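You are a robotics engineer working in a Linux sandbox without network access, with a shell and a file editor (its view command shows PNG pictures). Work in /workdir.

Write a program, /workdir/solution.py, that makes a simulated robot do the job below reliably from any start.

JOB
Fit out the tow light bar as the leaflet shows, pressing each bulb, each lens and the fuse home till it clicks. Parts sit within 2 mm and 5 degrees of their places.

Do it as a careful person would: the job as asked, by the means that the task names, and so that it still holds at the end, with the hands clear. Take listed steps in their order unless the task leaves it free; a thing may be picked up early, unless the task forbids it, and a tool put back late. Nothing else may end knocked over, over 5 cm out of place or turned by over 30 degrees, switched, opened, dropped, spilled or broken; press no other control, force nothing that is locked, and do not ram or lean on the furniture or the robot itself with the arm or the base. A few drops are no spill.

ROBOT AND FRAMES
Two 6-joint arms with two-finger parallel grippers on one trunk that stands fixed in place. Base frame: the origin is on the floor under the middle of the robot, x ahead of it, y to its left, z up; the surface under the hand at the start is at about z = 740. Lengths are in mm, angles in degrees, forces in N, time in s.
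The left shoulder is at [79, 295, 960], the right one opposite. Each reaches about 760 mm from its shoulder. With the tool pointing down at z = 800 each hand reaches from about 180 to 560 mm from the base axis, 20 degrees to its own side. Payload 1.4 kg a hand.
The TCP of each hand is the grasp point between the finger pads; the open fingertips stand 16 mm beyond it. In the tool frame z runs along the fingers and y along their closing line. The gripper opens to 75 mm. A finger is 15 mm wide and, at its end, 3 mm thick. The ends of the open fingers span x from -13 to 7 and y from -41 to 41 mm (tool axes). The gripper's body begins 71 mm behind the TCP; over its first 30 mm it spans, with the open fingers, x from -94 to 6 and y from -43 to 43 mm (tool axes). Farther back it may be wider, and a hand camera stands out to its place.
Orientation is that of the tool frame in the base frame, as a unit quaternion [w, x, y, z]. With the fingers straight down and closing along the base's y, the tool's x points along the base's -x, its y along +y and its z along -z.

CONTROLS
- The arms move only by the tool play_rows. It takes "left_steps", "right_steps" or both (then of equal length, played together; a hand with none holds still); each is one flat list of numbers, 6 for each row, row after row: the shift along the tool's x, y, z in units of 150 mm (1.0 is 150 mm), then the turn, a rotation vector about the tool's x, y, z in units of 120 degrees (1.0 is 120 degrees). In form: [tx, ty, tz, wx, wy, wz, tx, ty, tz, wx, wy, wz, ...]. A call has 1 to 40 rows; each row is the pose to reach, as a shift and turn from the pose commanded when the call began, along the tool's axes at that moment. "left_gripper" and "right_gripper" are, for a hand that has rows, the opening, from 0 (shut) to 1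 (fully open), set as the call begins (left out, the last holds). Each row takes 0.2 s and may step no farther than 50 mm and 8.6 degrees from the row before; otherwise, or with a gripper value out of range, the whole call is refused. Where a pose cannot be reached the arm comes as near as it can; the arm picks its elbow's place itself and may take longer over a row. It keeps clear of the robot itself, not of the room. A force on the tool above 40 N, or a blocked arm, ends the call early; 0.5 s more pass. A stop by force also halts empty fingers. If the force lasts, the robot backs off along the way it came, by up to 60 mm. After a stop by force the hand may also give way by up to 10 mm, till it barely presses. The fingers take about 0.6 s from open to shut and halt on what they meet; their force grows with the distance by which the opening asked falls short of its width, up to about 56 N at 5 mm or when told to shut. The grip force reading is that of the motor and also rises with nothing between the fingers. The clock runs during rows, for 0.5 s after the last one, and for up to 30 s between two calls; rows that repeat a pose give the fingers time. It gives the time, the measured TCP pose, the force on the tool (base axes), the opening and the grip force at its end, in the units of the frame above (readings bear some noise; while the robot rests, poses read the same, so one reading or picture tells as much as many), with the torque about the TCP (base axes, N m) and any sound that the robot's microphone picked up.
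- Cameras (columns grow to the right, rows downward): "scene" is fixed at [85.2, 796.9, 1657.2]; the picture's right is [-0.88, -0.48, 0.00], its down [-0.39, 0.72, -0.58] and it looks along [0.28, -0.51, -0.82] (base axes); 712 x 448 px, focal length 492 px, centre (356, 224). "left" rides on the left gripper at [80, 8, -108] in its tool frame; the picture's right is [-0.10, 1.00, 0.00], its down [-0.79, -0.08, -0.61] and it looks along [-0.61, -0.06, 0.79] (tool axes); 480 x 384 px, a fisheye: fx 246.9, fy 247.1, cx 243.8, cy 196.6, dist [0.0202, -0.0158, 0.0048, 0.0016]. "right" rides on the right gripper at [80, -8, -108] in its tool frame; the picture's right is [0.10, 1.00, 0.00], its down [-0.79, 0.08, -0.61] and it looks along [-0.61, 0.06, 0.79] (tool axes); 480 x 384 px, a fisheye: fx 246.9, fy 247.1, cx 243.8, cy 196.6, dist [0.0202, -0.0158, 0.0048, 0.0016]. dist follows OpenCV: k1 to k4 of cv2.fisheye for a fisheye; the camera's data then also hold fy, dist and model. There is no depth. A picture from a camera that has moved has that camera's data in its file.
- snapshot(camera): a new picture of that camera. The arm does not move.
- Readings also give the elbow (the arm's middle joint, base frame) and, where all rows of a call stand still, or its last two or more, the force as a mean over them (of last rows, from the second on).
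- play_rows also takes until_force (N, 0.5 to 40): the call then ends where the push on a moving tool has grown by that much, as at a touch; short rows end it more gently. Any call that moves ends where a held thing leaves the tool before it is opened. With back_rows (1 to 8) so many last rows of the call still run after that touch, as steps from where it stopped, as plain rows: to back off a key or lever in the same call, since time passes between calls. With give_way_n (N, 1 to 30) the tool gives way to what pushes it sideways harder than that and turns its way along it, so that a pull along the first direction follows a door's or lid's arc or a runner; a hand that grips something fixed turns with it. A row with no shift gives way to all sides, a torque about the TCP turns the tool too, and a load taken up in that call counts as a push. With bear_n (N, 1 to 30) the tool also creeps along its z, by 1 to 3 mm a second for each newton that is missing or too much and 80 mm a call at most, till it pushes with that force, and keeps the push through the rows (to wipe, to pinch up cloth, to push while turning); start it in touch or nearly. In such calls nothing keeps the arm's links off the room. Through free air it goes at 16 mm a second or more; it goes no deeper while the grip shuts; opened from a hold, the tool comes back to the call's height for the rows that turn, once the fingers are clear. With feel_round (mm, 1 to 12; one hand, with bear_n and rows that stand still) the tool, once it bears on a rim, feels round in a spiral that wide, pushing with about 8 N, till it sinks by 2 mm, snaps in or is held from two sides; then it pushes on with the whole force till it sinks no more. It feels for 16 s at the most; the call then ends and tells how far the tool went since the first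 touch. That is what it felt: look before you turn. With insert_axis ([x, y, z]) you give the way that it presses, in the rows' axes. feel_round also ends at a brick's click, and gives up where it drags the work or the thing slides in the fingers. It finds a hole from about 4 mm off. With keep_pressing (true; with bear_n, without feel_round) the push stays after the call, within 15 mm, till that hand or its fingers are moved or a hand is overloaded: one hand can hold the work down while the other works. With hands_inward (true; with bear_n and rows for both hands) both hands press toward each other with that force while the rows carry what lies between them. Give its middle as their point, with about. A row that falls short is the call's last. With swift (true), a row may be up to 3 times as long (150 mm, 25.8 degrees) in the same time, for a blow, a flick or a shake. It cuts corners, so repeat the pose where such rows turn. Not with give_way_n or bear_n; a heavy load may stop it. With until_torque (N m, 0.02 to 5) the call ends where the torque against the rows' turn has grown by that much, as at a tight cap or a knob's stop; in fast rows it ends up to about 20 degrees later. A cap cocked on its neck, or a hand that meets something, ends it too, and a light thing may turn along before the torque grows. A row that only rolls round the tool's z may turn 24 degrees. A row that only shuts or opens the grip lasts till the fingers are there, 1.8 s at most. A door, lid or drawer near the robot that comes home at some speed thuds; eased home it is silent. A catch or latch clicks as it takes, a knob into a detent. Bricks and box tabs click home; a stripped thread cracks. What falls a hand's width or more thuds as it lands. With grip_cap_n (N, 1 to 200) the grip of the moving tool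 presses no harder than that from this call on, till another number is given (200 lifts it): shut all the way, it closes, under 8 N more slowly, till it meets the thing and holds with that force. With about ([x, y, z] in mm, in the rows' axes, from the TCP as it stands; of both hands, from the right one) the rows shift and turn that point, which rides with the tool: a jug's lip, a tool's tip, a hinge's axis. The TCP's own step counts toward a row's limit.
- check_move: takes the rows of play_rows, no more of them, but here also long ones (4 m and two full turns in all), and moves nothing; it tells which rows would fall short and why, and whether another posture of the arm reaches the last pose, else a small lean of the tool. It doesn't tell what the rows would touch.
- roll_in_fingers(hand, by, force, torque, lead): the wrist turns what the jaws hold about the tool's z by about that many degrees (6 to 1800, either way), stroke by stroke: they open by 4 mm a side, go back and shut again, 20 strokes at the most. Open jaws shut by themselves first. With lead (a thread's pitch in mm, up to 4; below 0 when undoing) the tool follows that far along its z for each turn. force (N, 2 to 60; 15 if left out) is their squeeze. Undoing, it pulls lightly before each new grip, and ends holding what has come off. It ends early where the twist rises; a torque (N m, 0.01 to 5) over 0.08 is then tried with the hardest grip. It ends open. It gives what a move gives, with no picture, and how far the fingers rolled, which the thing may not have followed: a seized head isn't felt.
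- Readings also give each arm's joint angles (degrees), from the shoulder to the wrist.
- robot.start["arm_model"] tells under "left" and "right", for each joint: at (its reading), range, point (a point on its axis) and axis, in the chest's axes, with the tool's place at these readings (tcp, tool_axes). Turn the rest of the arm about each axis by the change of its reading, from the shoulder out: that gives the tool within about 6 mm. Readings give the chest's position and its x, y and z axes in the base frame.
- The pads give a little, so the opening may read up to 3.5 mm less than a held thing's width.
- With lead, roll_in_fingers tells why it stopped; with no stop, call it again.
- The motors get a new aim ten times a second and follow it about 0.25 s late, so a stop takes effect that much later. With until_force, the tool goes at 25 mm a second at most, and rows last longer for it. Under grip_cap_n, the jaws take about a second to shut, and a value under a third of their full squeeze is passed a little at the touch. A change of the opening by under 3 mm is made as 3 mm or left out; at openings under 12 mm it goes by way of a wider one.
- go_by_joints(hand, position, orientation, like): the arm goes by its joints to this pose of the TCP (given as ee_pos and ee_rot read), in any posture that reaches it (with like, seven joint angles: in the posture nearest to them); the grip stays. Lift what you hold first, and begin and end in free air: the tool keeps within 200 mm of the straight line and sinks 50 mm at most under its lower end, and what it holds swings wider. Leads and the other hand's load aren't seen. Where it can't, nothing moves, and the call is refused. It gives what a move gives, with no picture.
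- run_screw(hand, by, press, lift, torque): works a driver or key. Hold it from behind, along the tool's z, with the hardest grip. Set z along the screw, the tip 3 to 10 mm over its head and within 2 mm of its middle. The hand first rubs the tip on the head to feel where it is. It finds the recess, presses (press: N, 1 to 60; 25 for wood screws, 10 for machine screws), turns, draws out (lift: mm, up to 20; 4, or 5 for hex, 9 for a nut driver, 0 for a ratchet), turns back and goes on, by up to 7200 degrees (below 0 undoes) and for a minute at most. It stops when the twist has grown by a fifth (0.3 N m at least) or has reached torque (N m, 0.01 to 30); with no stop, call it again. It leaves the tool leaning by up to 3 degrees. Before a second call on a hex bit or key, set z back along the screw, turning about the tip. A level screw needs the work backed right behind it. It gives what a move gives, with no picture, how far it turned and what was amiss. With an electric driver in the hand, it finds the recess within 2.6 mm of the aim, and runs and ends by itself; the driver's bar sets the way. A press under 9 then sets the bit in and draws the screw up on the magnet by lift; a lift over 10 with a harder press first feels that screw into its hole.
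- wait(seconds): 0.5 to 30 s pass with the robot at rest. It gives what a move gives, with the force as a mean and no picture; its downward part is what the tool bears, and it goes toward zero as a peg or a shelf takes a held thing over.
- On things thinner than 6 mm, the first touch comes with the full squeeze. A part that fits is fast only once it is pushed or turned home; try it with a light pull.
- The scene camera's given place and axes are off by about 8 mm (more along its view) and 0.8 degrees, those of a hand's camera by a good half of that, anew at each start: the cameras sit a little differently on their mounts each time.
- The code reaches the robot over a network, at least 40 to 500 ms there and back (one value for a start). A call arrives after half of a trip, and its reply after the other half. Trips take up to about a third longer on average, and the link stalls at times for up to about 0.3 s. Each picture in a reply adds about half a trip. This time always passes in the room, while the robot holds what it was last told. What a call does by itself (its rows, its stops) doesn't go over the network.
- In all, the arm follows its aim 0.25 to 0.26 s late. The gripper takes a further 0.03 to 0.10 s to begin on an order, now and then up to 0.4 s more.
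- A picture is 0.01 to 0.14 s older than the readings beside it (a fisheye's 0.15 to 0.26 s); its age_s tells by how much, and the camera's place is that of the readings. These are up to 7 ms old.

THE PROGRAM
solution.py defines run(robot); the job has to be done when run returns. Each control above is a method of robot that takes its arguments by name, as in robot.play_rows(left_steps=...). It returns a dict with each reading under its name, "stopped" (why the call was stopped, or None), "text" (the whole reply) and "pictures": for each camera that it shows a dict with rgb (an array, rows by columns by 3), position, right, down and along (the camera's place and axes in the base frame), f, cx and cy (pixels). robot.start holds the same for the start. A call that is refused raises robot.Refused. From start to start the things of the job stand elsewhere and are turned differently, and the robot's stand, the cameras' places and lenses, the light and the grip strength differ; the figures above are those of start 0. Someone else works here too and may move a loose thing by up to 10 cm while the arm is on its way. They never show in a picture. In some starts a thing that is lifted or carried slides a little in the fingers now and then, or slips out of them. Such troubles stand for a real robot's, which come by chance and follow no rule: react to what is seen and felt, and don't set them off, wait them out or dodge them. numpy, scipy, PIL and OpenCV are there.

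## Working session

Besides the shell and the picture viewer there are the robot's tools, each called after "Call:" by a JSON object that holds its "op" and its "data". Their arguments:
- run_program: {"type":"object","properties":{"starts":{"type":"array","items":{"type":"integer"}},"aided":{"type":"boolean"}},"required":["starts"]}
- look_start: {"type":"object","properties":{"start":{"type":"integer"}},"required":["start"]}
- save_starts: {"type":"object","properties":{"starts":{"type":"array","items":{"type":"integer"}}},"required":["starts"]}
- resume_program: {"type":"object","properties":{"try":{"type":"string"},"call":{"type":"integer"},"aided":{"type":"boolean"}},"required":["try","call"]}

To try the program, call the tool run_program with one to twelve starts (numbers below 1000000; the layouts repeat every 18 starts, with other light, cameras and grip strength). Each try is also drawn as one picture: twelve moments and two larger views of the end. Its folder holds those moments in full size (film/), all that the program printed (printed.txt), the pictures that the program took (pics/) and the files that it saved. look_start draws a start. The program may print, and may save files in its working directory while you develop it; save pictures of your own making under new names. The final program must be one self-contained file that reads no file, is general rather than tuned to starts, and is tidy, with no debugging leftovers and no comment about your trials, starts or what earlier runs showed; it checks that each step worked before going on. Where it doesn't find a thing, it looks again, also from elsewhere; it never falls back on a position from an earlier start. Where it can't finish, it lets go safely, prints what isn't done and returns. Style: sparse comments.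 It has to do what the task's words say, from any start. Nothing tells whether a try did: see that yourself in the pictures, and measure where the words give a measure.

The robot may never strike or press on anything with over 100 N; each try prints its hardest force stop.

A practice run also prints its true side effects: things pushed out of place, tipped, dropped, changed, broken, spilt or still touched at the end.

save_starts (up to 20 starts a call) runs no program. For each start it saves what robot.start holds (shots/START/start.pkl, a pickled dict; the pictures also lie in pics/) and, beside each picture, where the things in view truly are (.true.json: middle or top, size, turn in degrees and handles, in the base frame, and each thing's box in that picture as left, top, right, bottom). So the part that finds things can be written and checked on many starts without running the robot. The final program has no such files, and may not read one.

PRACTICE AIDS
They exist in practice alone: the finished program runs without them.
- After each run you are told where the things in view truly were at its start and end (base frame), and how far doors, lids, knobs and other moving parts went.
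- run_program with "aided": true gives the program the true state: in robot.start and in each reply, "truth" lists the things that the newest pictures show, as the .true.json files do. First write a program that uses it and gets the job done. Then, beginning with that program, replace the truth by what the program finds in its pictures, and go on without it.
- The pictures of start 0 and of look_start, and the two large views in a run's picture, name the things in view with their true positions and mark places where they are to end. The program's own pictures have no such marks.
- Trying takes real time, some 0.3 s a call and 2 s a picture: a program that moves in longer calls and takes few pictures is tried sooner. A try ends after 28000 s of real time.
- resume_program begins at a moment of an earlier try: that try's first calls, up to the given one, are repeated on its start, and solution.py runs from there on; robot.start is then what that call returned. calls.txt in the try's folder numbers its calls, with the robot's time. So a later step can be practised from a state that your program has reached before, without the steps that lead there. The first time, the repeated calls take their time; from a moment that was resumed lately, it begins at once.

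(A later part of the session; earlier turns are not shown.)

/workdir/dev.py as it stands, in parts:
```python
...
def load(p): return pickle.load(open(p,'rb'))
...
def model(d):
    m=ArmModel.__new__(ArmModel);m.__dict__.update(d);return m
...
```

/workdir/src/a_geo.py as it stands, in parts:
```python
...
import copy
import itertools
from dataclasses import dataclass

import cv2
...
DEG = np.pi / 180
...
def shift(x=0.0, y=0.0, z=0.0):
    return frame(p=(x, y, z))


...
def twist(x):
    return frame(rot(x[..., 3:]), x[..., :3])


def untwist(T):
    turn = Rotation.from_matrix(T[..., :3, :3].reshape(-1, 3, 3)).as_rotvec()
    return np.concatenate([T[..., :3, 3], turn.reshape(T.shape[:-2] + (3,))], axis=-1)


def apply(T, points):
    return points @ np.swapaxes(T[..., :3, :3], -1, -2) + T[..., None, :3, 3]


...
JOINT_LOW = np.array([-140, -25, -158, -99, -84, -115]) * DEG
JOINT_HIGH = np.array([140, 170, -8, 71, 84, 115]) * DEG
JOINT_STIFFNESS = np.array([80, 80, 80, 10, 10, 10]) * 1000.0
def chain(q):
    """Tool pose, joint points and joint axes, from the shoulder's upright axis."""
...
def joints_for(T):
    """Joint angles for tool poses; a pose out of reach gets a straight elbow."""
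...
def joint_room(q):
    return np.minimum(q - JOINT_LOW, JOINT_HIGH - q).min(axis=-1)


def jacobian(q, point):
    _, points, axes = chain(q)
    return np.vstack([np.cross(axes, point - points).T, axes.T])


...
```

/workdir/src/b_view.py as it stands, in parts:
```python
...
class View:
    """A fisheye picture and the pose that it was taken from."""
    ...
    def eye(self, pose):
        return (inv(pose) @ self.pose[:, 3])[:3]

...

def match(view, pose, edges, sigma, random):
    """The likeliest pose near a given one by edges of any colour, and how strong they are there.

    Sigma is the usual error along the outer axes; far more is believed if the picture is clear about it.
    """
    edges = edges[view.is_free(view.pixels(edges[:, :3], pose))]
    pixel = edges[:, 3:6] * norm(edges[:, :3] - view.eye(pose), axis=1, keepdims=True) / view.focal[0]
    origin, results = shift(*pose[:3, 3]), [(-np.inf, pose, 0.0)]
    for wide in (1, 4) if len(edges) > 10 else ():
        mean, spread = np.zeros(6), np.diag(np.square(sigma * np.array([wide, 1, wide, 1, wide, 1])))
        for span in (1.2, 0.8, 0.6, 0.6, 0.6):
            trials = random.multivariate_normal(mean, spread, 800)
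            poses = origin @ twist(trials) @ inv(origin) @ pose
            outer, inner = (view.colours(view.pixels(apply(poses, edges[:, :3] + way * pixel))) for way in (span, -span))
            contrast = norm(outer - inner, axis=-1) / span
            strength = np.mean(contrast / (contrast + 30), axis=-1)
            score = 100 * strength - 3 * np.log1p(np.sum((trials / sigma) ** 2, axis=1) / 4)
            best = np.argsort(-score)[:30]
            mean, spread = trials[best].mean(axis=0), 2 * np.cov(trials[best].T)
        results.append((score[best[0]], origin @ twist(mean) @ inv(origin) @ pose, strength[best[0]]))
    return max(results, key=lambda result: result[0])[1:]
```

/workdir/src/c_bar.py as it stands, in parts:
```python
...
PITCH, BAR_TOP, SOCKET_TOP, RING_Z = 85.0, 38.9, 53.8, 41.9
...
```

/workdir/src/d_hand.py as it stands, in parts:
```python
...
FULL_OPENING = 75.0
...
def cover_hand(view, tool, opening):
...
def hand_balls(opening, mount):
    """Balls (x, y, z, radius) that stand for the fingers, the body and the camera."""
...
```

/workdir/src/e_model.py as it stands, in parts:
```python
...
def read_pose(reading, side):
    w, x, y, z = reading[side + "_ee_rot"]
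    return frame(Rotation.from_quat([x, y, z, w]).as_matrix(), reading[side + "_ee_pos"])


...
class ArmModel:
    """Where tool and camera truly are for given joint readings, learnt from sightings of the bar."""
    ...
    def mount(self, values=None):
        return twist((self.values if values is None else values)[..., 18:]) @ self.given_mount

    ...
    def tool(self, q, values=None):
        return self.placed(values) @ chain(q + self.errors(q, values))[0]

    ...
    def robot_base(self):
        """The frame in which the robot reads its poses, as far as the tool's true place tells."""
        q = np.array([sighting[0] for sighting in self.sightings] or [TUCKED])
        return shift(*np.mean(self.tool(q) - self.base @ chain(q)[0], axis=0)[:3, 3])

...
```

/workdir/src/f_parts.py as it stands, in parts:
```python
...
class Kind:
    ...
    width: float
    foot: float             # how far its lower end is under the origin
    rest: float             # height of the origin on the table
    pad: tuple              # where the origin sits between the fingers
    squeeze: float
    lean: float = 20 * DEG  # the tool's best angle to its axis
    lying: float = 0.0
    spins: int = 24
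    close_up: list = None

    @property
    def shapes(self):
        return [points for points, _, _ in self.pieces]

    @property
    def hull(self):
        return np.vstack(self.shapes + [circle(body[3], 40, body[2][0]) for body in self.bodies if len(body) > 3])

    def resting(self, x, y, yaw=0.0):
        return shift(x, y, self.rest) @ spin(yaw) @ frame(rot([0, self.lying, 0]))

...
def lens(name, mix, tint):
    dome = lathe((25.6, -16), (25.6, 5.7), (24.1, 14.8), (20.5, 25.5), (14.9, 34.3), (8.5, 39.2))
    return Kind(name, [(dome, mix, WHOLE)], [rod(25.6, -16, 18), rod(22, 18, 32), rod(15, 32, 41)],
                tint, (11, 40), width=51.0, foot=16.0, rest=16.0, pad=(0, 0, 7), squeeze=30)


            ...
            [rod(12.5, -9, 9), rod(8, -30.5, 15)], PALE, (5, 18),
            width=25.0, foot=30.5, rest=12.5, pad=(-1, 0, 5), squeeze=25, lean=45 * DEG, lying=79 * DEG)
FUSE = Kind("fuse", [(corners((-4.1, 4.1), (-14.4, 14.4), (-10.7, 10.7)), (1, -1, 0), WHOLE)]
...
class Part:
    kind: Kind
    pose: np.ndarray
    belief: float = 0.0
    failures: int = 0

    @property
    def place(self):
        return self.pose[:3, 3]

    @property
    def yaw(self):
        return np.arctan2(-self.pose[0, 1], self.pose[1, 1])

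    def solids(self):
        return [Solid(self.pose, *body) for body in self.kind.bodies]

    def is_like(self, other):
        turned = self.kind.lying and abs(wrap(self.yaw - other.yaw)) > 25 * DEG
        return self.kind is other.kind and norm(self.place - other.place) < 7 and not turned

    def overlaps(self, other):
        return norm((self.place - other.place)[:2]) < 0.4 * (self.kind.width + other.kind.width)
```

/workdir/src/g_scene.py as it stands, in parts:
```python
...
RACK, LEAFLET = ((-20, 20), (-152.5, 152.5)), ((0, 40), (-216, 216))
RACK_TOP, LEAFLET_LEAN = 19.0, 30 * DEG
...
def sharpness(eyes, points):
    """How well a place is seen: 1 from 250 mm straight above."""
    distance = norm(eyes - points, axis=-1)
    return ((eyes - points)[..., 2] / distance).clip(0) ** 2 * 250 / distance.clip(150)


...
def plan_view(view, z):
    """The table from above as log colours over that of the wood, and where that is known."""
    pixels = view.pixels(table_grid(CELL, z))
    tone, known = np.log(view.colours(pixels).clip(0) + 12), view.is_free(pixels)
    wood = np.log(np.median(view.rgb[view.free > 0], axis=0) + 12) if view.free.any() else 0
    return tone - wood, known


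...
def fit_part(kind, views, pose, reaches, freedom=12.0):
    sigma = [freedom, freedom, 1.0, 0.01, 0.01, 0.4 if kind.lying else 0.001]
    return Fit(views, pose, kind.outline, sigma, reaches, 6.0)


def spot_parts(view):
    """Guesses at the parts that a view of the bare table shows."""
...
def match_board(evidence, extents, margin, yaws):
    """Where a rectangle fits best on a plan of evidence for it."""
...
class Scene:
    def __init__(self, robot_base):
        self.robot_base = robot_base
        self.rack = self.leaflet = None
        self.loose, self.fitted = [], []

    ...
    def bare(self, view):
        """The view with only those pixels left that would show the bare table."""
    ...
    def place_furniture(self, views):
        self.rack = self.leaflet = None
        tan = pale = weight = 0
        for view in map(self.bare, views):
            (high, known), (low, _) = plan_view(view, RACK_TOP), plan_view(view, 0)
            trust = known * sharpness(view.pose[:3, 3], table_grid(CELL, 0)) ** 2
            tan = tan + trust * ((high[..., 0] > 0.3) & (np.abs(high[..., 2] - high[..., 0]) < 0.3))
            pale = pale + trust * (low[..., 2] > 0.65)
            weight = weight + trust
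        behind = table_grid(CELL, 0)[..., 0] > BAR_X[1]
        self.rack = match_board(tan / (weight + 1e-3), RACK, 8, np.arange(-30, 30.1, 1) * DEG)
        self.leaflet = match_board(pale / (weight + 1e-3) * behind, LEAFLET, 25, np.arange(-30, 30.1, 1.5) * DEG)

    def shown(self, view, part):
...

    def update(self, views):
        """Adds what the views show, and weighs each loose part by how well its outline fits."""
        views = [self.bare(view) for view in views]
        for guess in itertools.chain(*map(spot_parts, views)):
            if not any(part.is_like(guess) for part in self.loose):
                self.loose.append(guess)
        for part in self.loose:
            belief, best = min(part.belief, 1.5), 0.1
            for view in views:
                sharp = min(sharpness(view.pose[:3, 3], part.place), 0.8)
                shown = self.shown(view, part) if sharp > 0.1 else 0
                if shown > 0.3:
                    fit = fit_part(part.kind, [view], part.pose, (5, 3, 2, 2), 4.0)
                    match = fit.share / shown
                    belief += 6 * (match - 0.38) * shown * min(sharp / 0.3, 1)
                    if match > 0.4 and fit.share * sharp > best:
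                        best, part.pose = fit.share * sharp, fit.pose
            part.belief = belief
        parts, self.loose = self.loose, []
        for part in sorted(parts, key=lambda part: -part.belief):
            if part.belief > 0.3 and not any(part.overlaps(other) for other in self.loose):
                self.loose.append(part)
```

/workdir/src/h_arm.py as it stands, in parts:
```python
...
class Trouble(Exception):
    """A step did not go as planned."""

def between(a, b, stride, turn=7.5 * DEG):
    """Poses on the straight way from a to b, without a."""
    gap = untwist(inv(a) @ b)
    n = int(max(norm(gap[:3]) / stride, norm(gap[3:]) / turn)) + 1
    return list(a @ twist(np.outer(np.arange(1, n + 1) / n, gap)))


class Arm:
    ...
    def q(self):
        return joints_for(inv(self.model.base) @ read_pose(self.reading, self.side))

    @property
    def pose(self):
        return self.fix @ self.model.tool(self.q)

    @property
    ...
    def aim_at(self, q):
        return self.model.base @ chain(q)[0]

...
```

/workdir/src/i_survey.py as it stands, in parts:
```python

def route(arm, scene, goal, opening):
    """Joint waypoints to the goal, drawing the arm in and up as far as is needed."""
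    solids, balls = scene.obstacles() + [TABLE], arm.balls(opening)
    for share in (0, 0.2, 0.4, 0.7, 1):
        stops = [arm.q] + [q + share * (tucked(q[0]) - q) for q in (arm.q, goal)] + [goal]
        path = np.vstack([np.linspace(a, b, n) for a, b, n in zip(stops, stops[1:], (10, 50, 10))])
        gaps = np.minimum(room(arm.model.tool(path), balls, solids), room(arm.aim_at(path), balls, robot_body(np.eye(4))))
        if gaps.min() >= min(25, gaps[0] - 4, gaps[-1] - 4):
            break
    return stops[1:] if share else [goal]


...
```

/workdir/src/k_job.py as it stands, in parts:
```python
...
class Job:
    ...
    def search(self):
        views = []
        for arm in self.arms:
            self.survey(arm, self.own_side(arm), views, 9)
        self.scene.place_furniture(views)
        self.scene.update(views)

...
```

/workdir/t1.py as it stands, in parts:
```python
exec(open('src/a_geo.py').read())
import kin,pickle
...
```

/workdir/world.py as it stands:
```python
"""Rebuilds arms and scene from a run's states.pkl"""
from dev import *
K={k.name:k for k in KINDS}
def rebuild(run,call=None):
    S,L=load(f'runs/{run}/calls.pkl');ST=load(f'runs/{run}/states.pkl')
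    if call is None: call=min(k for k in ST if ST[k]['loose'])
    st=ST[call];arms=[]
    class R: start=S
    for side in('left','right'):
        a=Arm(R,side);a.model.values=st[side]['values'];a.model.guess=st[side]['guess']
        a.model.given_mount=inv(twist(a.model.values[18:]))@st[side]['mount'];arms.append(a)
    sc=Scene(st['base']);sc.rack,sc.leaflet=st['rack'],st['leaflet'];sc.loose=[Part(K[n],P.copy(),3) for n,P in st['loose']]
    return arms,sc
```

View /workdir/v/a.png

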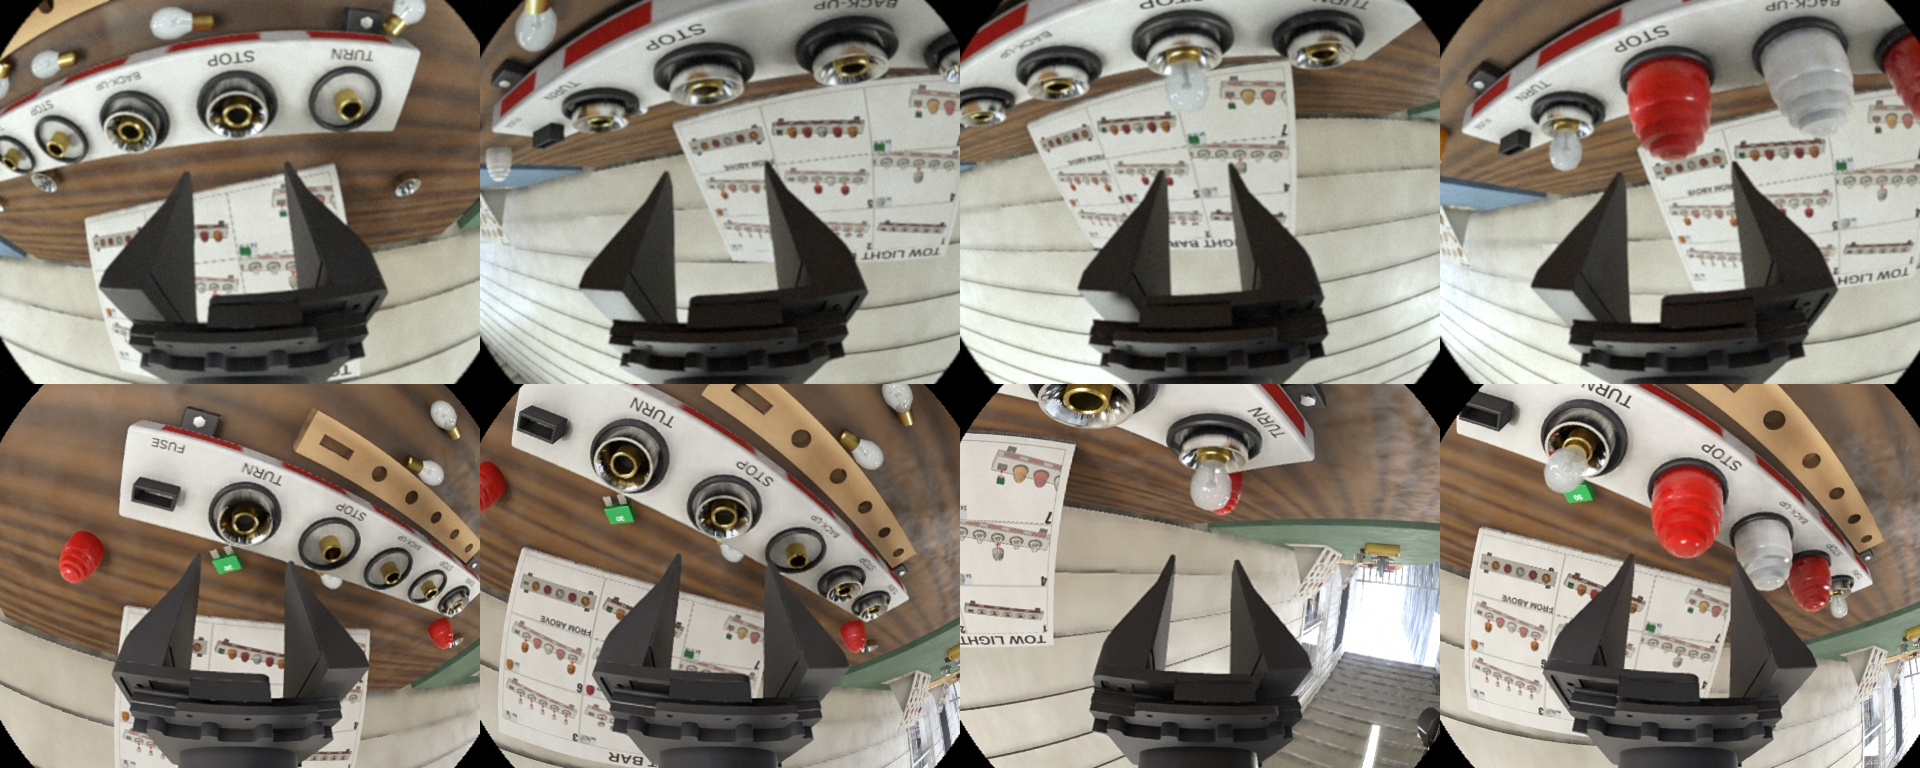

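```bash
cd /workdir && cp -r src bak/src3
python - <<'E'
import re
p='src/h_arm.py';s=open(p).read()
s=s[:s.index('def between')]+'''def between(a, b, n):
    """Poses on the straight way from a to b, without a."""
    return list(a @ twist(np.outer(np.arange(1, n + 1) / n, untwist(inv(a) @ b))))


class Arm:
    ROW_UNITS = np.repeat([150, 120 * DEG], 3)

    def __init__(self, robot, side):
        self.robot, self.side = robot, side
        self.outward = 1 if side == "left" else -1
        self.model = ArmModel(robot.start, side)
        self.reading = robot.start
        self.aim = read_pose(robot.start, side)
        self.adrift = False     # after a stop, the aim is only roughly known
        self.fix = np.eye(4)
        self.load = None        # the part in the fingers, posed in the tool's frame
        self.clicks = 0

    @property
    def q(self):
        return self.joints_at(read_pose(self.reading, self.side))

    @property
    def pose(self):
        return self.fix @ self.model.tool(self.q)

    @property
    def opening(self):
        return self.reading[self.side + "_grip_width"]

    @property
    def push(self):
        return self.reading[self.side + "_ft_force"][2]

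    @property
    def foot(self):
        return (self.pose @ self.load.pose @ (0, 0, -self.load.kind.foot, 1))[:3]

    def balls(self, opening):
        balls = hand_balls(opening, self.model.mount())
        if self.load is None:
            return balls
        points = apply(self.load.pose, self.load.kind.hull[::5])
        points = np.broadcast_to(np.c_[points, np.zeros(len(points))], balls.shape[:-2] + (len(points), 4))
        return np.concatenate([balls, points], axis=-2)

    def aim_at(self, q):
        return self.model.base @ chain(np.clip(q, JOINT_LOW + DEG, JOINT_HIGH - DEG))[0]

    def joints_at(self, aim):
        return joints_for(inv(self.model.base) @ aim)

    def joints(self, pose):
        return self.model.joints(inv(self.fix) @ pose)

    def call(self, name, **arguments):
        try:
            reply = getattr(self.robot, name)(**arguments)
        except self.robot.Refused as refusal:
            raise Trouble(f"{self.side} arm: {refusal}")
        self.clicks += bool(re.search("heard.*(snap|click)", reply["text"]))
        return reply

    def play(self, aims, opening=None, **options):
        """Plays poses, given in the robot's own frame, as rows."""
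        if opening is not None:
            options[self.side + "_gripper"] = float(np.clip(opening / FULL_OPENING, 0, 1))
        for first in range(0, len(aims), 20):
            batch = np.array(aims[first:first + 20])
            rows = untwist(inv(self.aim) @ batch) / self.ROW_UNITS
            self.reading = self.call("play_rows", **{self.side + "_steps": rows.ravel().tolist()}, **options)
            self.aim = batch[-1]
            short = re.search(".*out of reach.*", self.reading["text"])
            if self.reading["stopped"] or short:
                self.aim, self.adrift = read_pose(self.reading, self.side), True
                raise Trouble(f"{self.side} arm: {self.reading['stopped'] or short[0]}")

    def anchor(self):
        """In free air, makes the aim known again."""
        where = {word: list(self.reading[f"{self.side}_{key}"]) for word, key in
                 (("position", "ee_pos"), ("orientation", "ee_rot"), ("like", "joint angles"))}
        self.aim, self.adrift = read_pose(self.reading, self.side), False
        self.reading = self.call("go_by_joints", hand=self.side, **where)

    def move(self, aim, stride, rests=1, **options):
        gap, swing = untwist(inv(self.aim) @ aim), np.abs(self.joints_at(aim) - self.joints_at(self.aim)).max()
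        n = int(max(norm(gap[:3]), 3 * norm(gap[3:]) / DEG, 2 * swing / DEG) / stride) + 1
        self.play(between(self.aim, aim, n) + [aim] * rests, **options)

    def reach(self, pose, stride, **options):
        """Moves straight by what the tool lacks of the pose, so that its lag is made up for."""
        self.move(self.aim_at(self.joints(pose) + self.joints_at(self.aim) - self.q), stride, **options)

    def glide(self, pose, stride=12.0, **options):
        self.reach(pose, stride, **options)
        if norm(self.pose[:3, 3] - pose[:3, 3]) > 13:
            self.relax()
            raise Trouble(f"{self.side} arm: held back")

    def rise(self, height):
        """Straight up, at first only so far that nothing is torn if the hand is caught."""
        start = self.pose
        self.glide(shift(z=20) @ start, 6.0)
        self.glide(shift(z=height) @ start)

    def relax(self):
        self.move(self.aim_at(self.q), 12.0)

    def settle(self, pose, within, tries=4):
        for _ in range(tries):
            gap = untwist(inv(self.pose) @ pose)
            if norm((pose - self.pose)[:3, 3] * (1, 1, 0.5)) < within and norm(gap[3:]) < 0.8 * DEG:
                break
            self.glide(self.pose @ twist(0.8 * gap))

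    def give(self, q, point):
        """How far the soft joints give for each newton of an upward push at a point."""
        return self.model.jacobian(q, point)[2] / JOINT_STIFFNESS

    def press(self, pose, point, force, stride=6.0):
        """Aims past a pose by as much as it takes to push straight down at a point with this force."""
        q = self.joints(pose)
        self.move(self.aim_at(q - force * self.give(q, point)), stride, rests=2)

    def follow(self, waypoints, **options):
        """Goes through joint readings, evenly in the joints."""
        self.fix = np.eye(4)
        aims, q = [], self.joints_at(self.aim)
        for goal in waypoints:
            fine = self.aim_at(np.linspace(q, goal, 200))
            steps = untwist(inv(fine[:-1]) @ fine[1:])
            lengths = np.maximum(norm(steps[:, :3], axis=1) / 35, norm(steps[:, 3:], axis=1) / (7 * DEG))
            rows = np.r_[0, np.cumsum(lengths.clip(np.abs(goal - q).max() / 199 / (8 * DEG)))]
            aims += list(fine[np.searchsorted(rows, np.linspace(0, rows[-1], int(rows[-1]) + 2)[1:] - 1e-9)])
            q = goal
        self.move(self.aim_at(self.joints_at(self.aim)), 12.0) if joint_room(self.joints_at(self.aim)) < 0 else None
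        self.play(aims + aims[-1:] * 2, **options)

    def grip(self, opening, rows=4, **options):
        self.play([self.aim] * rows, opening, **options)

    def snapshot(self):
        return self.call("snapshot", camera=self.side)["pictures"][self.side]

    def look(self):
        view = View(self.snapshot(), self.pose @ self.model.mount())
        view.arm, view.q = self, self.q
        cover_hand(view, self.pose, self.opening)
        return view
'''
s=s.replace("        self.move(self.aim_at(self.joints_at(self.aim)), 12.0) if joint_room(self.joints_at(self.aim)) < 0 else None\n","")
open(p,'w').write(s)
p='src/a_geo.py';s=open(p).read()
s=s.replace("import itertools\n","import itertools\nimport re\n")
open(p,'w').write(s)
E
python - <<'E'
from dev import *
import glob
# how close is joints_at/aim_at round trip at the start, and do start aims lie inside the limits?
for s in range(18):
    S=load(f'shots/{s}/start.pkl')
    class R: start=S
    for side in('left','right'):
        a=Arm(R,side);q=a.joints_at(a.aim);e=untwist(inv(a.aim)@a.aim_at(q))
        if norm(e[:3])>.01 or joint_room(q)<3*DEG: print(s,side,q/DEG,e)
E
```

```text
0 left [-13.68  79.66 -73.22 -96.41   0.36 -13.79] [-0. -0. -0.  0. -0. -0.]
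1 left [  9.63  87.01 -79.92 -97.     0.56   9.86] [ 0. -0.  0. -0. -0.  0.]
2 left [-30.83  74.31 -66.66 -97.72  -0.31 -30.72] [-0.  0.  0.  0. -0.  0.]
3 right [  39.88   81.09  -70.84 -100.12    0.34   39.88] [-6.84  5.7   1.08 -0.02 -0.03 -0.  ]
4 right [  27.21   79.99  -68.63 -101.21    0.31   27.1 ] [-12.03   6.14   1.82  -0.03  -0.05  -0.  ]
5 right [  4.96  90.91 -84.68 -96.79   0.16   5.07] [ 0.  0. -0.  0.  0.  0.]
13 right [ 25.65  83.08 -73.83 -98.69   0.11  25.77] [-2.61  1.26  0.46 -0.01 -0.01 -0.  ]
14 right [ 26.93  80.88 -73.63 -97.25   0.26  27.05] [-0. -0. -0.  0.  0.  0.]
16 left [-50.73  59.42 -52.03 -97.     0.12 -50.62] [ 0.  0.  0. -0.  0. -0.]
```

```bash
cd /workdir && python - <<'E'
p='src/h_arm.py';s=open(p).read()
s=s.replace('''def between(a, b, n):
    """Poses on the straight way from a to b, without a."""
    return list(a @ twist(np.outer(np.arange(1, n + 1) / n, untwist(inv(a) @ b))))
''','''def between(a, b, stride=46.0, turn=8.2 * DEG, least=0):
    """Poses on the straight way from a to b, without a."""
    gap = untwist(inv(a) @ b)
    n = int(max(norm(gap[:3]) / stride, norm(gap[3:]) / turn, least)) + 1
    return list(a @ twist(np.outer(np.arange(1, n + 1) / n, gap)))


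def allowed(q):
    return np.clip(q, JOINT_LOW, JOINT_HIGH)
''')
s=s.replace("chain(np.clip(q, JOINT_LOW + DEG, JOINT_HIGH - DEG))[0]","chain(q)[0]")
s=s.replace('''        for first in range(0, len(aims), 20):''','''        aims = [step for a, b in zip([self.aim] + aims, aims) for step in between(a, b)]
        for first in range(0, len(aims), 20):''')
s=s.replace('''    def move(self, aim, stride, rests=1, **options):
        gap, swing = untwist(inv(self.aim) @ aim), np.abs(self.joints_at(aim) - self.joints_at(self.aim)).max()
        n = int(max(norm(gap[:3]), 3 * norm(gap[3:]) / DEG, 2 * swing / DEG) / stride) + 1
        self.play(between(self.aim, aim, n) + [aim] * rests, **options)
''','''    def move(self, q, stride, rests=1, **options):
        """Takes the aim straight to where these joints would put it."""
        aim, swing = self.aim_at(allowed(q)), np.abs(allowed(q) - self.aim_q).max()
        self.play(between(self.aim, aim, stride, stride * DEG / 3, 2 * swing / DEG / stride) + [aim] * rests, **options)
''')
s=s.replace("self.move(self.aim_at(self.joints(pose) + self.joints_at(self.aim) - self.q), stride, **options)","self.move(self.joints(pose) + self.aim_q - self.q, stride, **options)")
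s=s.replace("self.move(self.aim_at(self.q), 12.0)","self.move(self.q, 12.0)")
s=s.replace("self.move(self.aim_at(q - force * self.give(q, point)), stride, rests=2)","self.move(q - force * self.give(q, point), stride, rests=2)")
s=s.replace('''        aims, q = [], self.joints_at(self.aim)
        for goal in waypoints:''','''        aims, q = [], self.aim_q
        for goal in allowed(waypoints):''')
s=s.replace('''        return self.joints_at(read_pose(self.reading, self.side))
''','''        return joints_for(inv(self.model.base) @ read_pose(self.reading, self.side))

    @property
    def aim_q(self):
        return joints_for(inv(self.model.base) @ self.aim)
''')
s=s.replace('''    def joints_at(self, aim):
        return joints_for(inv(self.model.base) @ aim)

''','')
open(p,'w').write(s)
E
grep -n "def \|joints_at" src/h_arm.py | head -40; python - <<'E'
from dev import *
S=load('shots/0/start.pkl');print(S['arm_model']['left']['range'],S['arm_model']['left']['at'])
E
```

```text
9:def between(a, b, stride=46.0, turn=8.2 * DEG, least=0):
16:def allowed(q):
23:    def __init__(self, robot, side):
35:    def q(self):
39:    def aim_q(self):
43:    def pose(self):
47:    def opening(self):
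51:    def push(self):
55:    def foot(self):
58:    def balls(self, opening):
66:    def aim_at(self, q):
69:    def joints(self, pose):
72:    def call(self, name, **arguments):
80:    def play(self, aims, opening=None, **options):
95:    def anchor(self):
102:    def move(self, q, stride, rests=1, **options):
107:    def reach(self, pose, stride, **options):
111:    def glide(self, pose, stride=12.0, **options):
117:    def rise(self, height):
123:    def relax(self):
126:    def settle(self, pose, within, tries=4):
133:    def give(self, q, point):
137:    def press(self, pose, point, force, stride=6.0):
142:    def follow(self, waypoints, **options):
155:    def grip(self, opening, rows=4, **options):
158:    def snapshot(self):
161:    def look(self):
[[-148.0, 173.0], [-88.0, 118.0], [0.0, 0.0], [2.0, 175.0], [-88.0, 88.0], [2.0, 178.0], [-118.0, 118.0]] [13.68, 10.33, 0.0, 87.01, 82.62, 90.33, 13.8]
```

```bash
cd /workdir && python - <<'E'
p='src/b_view.py';s=open(p).read()
s=s.replace('''def match(view, pose, edges, sigma, random):
    """The likeliest pose near a given one by edges of any colour, and how strong they are there.

    Sigma is the usual error along the outer axes; far more is believed if the picture is clear about it.
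    """''','''def match(view, pose, edges, sigmas, random):
    """The likeliest pose near a given one by edges of any colour, and how strong they are there.

    The first sigma is the usual error along the outer axes; the others are believed if the picture is clear.
    """''')
s=s.replace('''    for wide in (1, 4) if len(edges) > 10 else ():
        mean, spread = np.zeros(6), np.diag(np.square(sigma * np.array([wide, 1, wide, 1, wide, 1])))''','''    for sigma in sigmas if len(edges) > 10 else ():
        mean, spread = np.zeros(6), np.diag(np.square(sigma))''')
s=s.replace("np.sum((trials / sigma) ** 2, axis=1)","np.sum((trials / sigmas[0]) ** 2, axis=1)")
open(p,'w').write(s)

p='src/f_parts.py';s=open(p).read()
s=s.replace('''    close_up: list = None

''','''    skew: float = 0.01      # how freely it turns between the pads, other than round their line
    close_up: list = None

''')
s=s.replace('''    def resting(self''','''    @property
    def top(self):
        return self.hull[:, 2].max()

    @property
    def slack(self):
        """How it may sit in the fingers, by the tool's axes: as usual, after sliding, and when taken askew."""
        skew = self.skew
        return [(1, 0.3, 1, skew, 0.025, skew), (4, 0.3, 4, skew, 0.1, skew), (1.5, 0.3, 1.5, 6 * skew, 0.025, 6 * skew)]

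    def resting(self''')
s=s.replace("pad=(0, 0, 7), squeeze=30)","pad=(0, 0, 9.5), squeeze=30)")
s=s.replace("squeeze=25, lean=45 * DEG, lying=79 * DEG)","squeeze=25, lean=45 * DEG, lying=79 * DEG,\n            skew=0.035)")
s=s.replace('''    belief: float = 0.0
    failures: int = 0
''','''    belief: float = 0.0
    clarity: float = 0.0    # how well the latest views showed its pose
''')
open(p,'w').write(s)

p='src/g_scene.py';s=open(p).read()
a=s.index('    def update(self, views):');b=s.index('def route(')
s=s[:a]+'''    def update(self, views):
        """Adds what the views show, and weighs each loose part by how well its outline fits."""
        views = [self.bare(view) for view in views]
        spotted = [list(spot_parts(view)) for view in views]
        for guess in itertools.chain(*spotted):
            if not any(part.is_like(guess) for part in self.loose):
                self.loose.append(copy.copy(guess))
        for part in self.loose:
            belief, part.clarity = min(part.belief, 1.5), 0.0
            for view, guesses in zip(views, spotted):
                sharp = min(sharpness(view.pose[:3, 3], part.place), 0.8)
                shown = self.shown(view, part) if sharp > 0.1 and not part.on_bar else 0
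                if shown > 0.3:
                    starts = [part.pose] + [guess.pose for guess in guesses if part.is_like(guess)]
                    fit = max((fit_part(part.kind, [view], start, (5, 3, 2, 2), 4.0) for start in starts),
                              key=lambda fit: fit.hits)
                    belief += 6 * (fit.share / shown - 0.38) * shown * min(sharp / 0.3, 1)
                    if fit.share / shown > 0.4 and fit.share * sharp > max(part.clarity, 0.1):
                        part.clarity, part.pose = fit.share * sharp, fit.pose
            part.belief = belief
        parts, self.loose = self.loose, []
        for part in sorted(parts, key=lambda part: -part.belief):
            if part.belief > 0.3 and not any(part.overlaps(other) for other in self.loose):
                self.loose.append(part)


'''+s[b:]
s=s.replace('''        self.rack = self.leaflet = None
        tan = pale''','''        known, self.rack, self.leaflet = (self.rack, self.leaflet), None, None
        tan = pale''')
s=s.replace('''            (high, known), (low, _) = plan_view(view, RACK_TOP), plan_view(view, 0)
            trust = known * ''','''            (high, shown), (low, _) = plan_view(view, RACK_TOP), plan_view(view, 0)
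            trust = shown * ''')
s=s.replace('''        self.rack = match_board(tan / (weight + 1e-3), RACK, 8, np.arange(-30, 30.1, 1) * DEG)
        self.leaflet = match_board(pale / (weight + 1e-3) * behind, LEAFLET, 25, np.arange(-30, 30.1, 1.5) * DEG)
''','''        found = (match_board(tan / (weight + 1e-3), RACK, 8, np.arange(-30, 30.1, 1) * DEG),
                 match_board(pale / (weight + 1e-3) * behind, LEAFLET, 25, np.arange(-30, 30.1, 1.5) * DEG))
        self.rack, self.leaflet = (old if new is None else new for old, new in zip(known, found))
''')
open(p,'w').write(s)
p='src/f_parts.py';s=open(p).read()
s=s.replace('''    def solids(self):''','''    @property
    def on_bar(self):
        return self.place[2] > BAR_TOP

    def solids(self):''')
open(p,'w').write(s)
E
python - <<'E'
from world import *
import glob
for r in sorted(glob.glob('runs/018_*')):
    arms,sc=rebuild(r[5:]);print(r[9:],sc.robot_base[:3,3].round(),'rack',None if sc.rack is None else (sc.rack[:2,3],round(np.arctan2(sc.rack[1,0],sc.rack[0,0])/DEG)),'leaf',None if sc.leaflet is None else (sc.leaflet[:2,3],round(np.arctan2(sc.leaflet[1,0],sc.leaflet[0,0])/DEG)),len(sc.loose))
M=load('maps.pkl')
for r,(rack,leaf,base,parts) in M.items(): print(r,base[:3,3].round(),rack[:2,3],leaf[:2,3],round(np.arctan2(leaf[1,0],leaf[0,0])/DEG),len(parts))
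E
```

```text
start0 [-560. -187. -745.] rack (array([-117.,  -22.]), 0) leaf (array([167., -18.]), 12) 16
start1 [-510. -335. -743.] rack (array([-117.,  -22.]), 0) leaf (array([185., -92.]), 2) 16
start11 [-513.  163. -741.] rack (array([-97., -16.]), -1) leaf (array([117., -16.]), -2) 16
start12 [-514.  -32. -739.] rack (array([-117.,  -22.]), 0) leaf (array([  85., -122.]), -3) 16
start13 [-556.   15. -747.] rack (array([-117.,  -22.]), 0) leaf (array([115.,  92.]), -2) 16
start14 [-561.   12. -743.] rack (array([-117.,  -24.]), 0) leaf (array([143.,  26.]), 6) 16
start15 [-510.   66. -744.] rack (array([-117.,  -22.]), 0) leaf (array([123., -74.]), -2) 17
start16 [-508.  268. -744.] rack (array([-117.,  -22.]), 0) leaf (array([ 121., -140.]), -2) 17
start2 [-511.  -34. -743.] rack (array([-77.,   4.]), -2) leaf (array([193., -76.]), 10) 16
start3 [-509.   13. -744.] rack (array([-117.,  -22.]), 0) leaf (array([137.,   0.]), -3) 16
014_start0 [-560. -187. -744.] [-117.  -22.] [167. -12.] 12 16
015_start1 [-510. -335. -744.] [-117.  -24.] [187. -88.] 2 16
015_start2 [-510.  -34. -744.] [-77.   4.] [195. -82.] 10 16
015_start4 [-508.   67. -745.] [-117.  -22.] [177. -50.] -4 16
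015_start5 [-508.   74. -746.] [-117.  -22.] [179.  20.] -18 16
015_start6 [-559.   15. -743.] [-117.  -22.] [179. -12.] 16 16
015_start8 [-560. -135. -743.] [-117.  -22.] [145.  80.] 7 16
015_start9 [-558.  -83. -745.] [-117.  -22.] [137. -96.] -10 16
015_start10 [-510. -137. -744.] [-117.  -22.] [183. -12.] 15 16Traceback (most recent call last):
  File "<stdin>", line 45, in <module>
ValueError: substring not found
```

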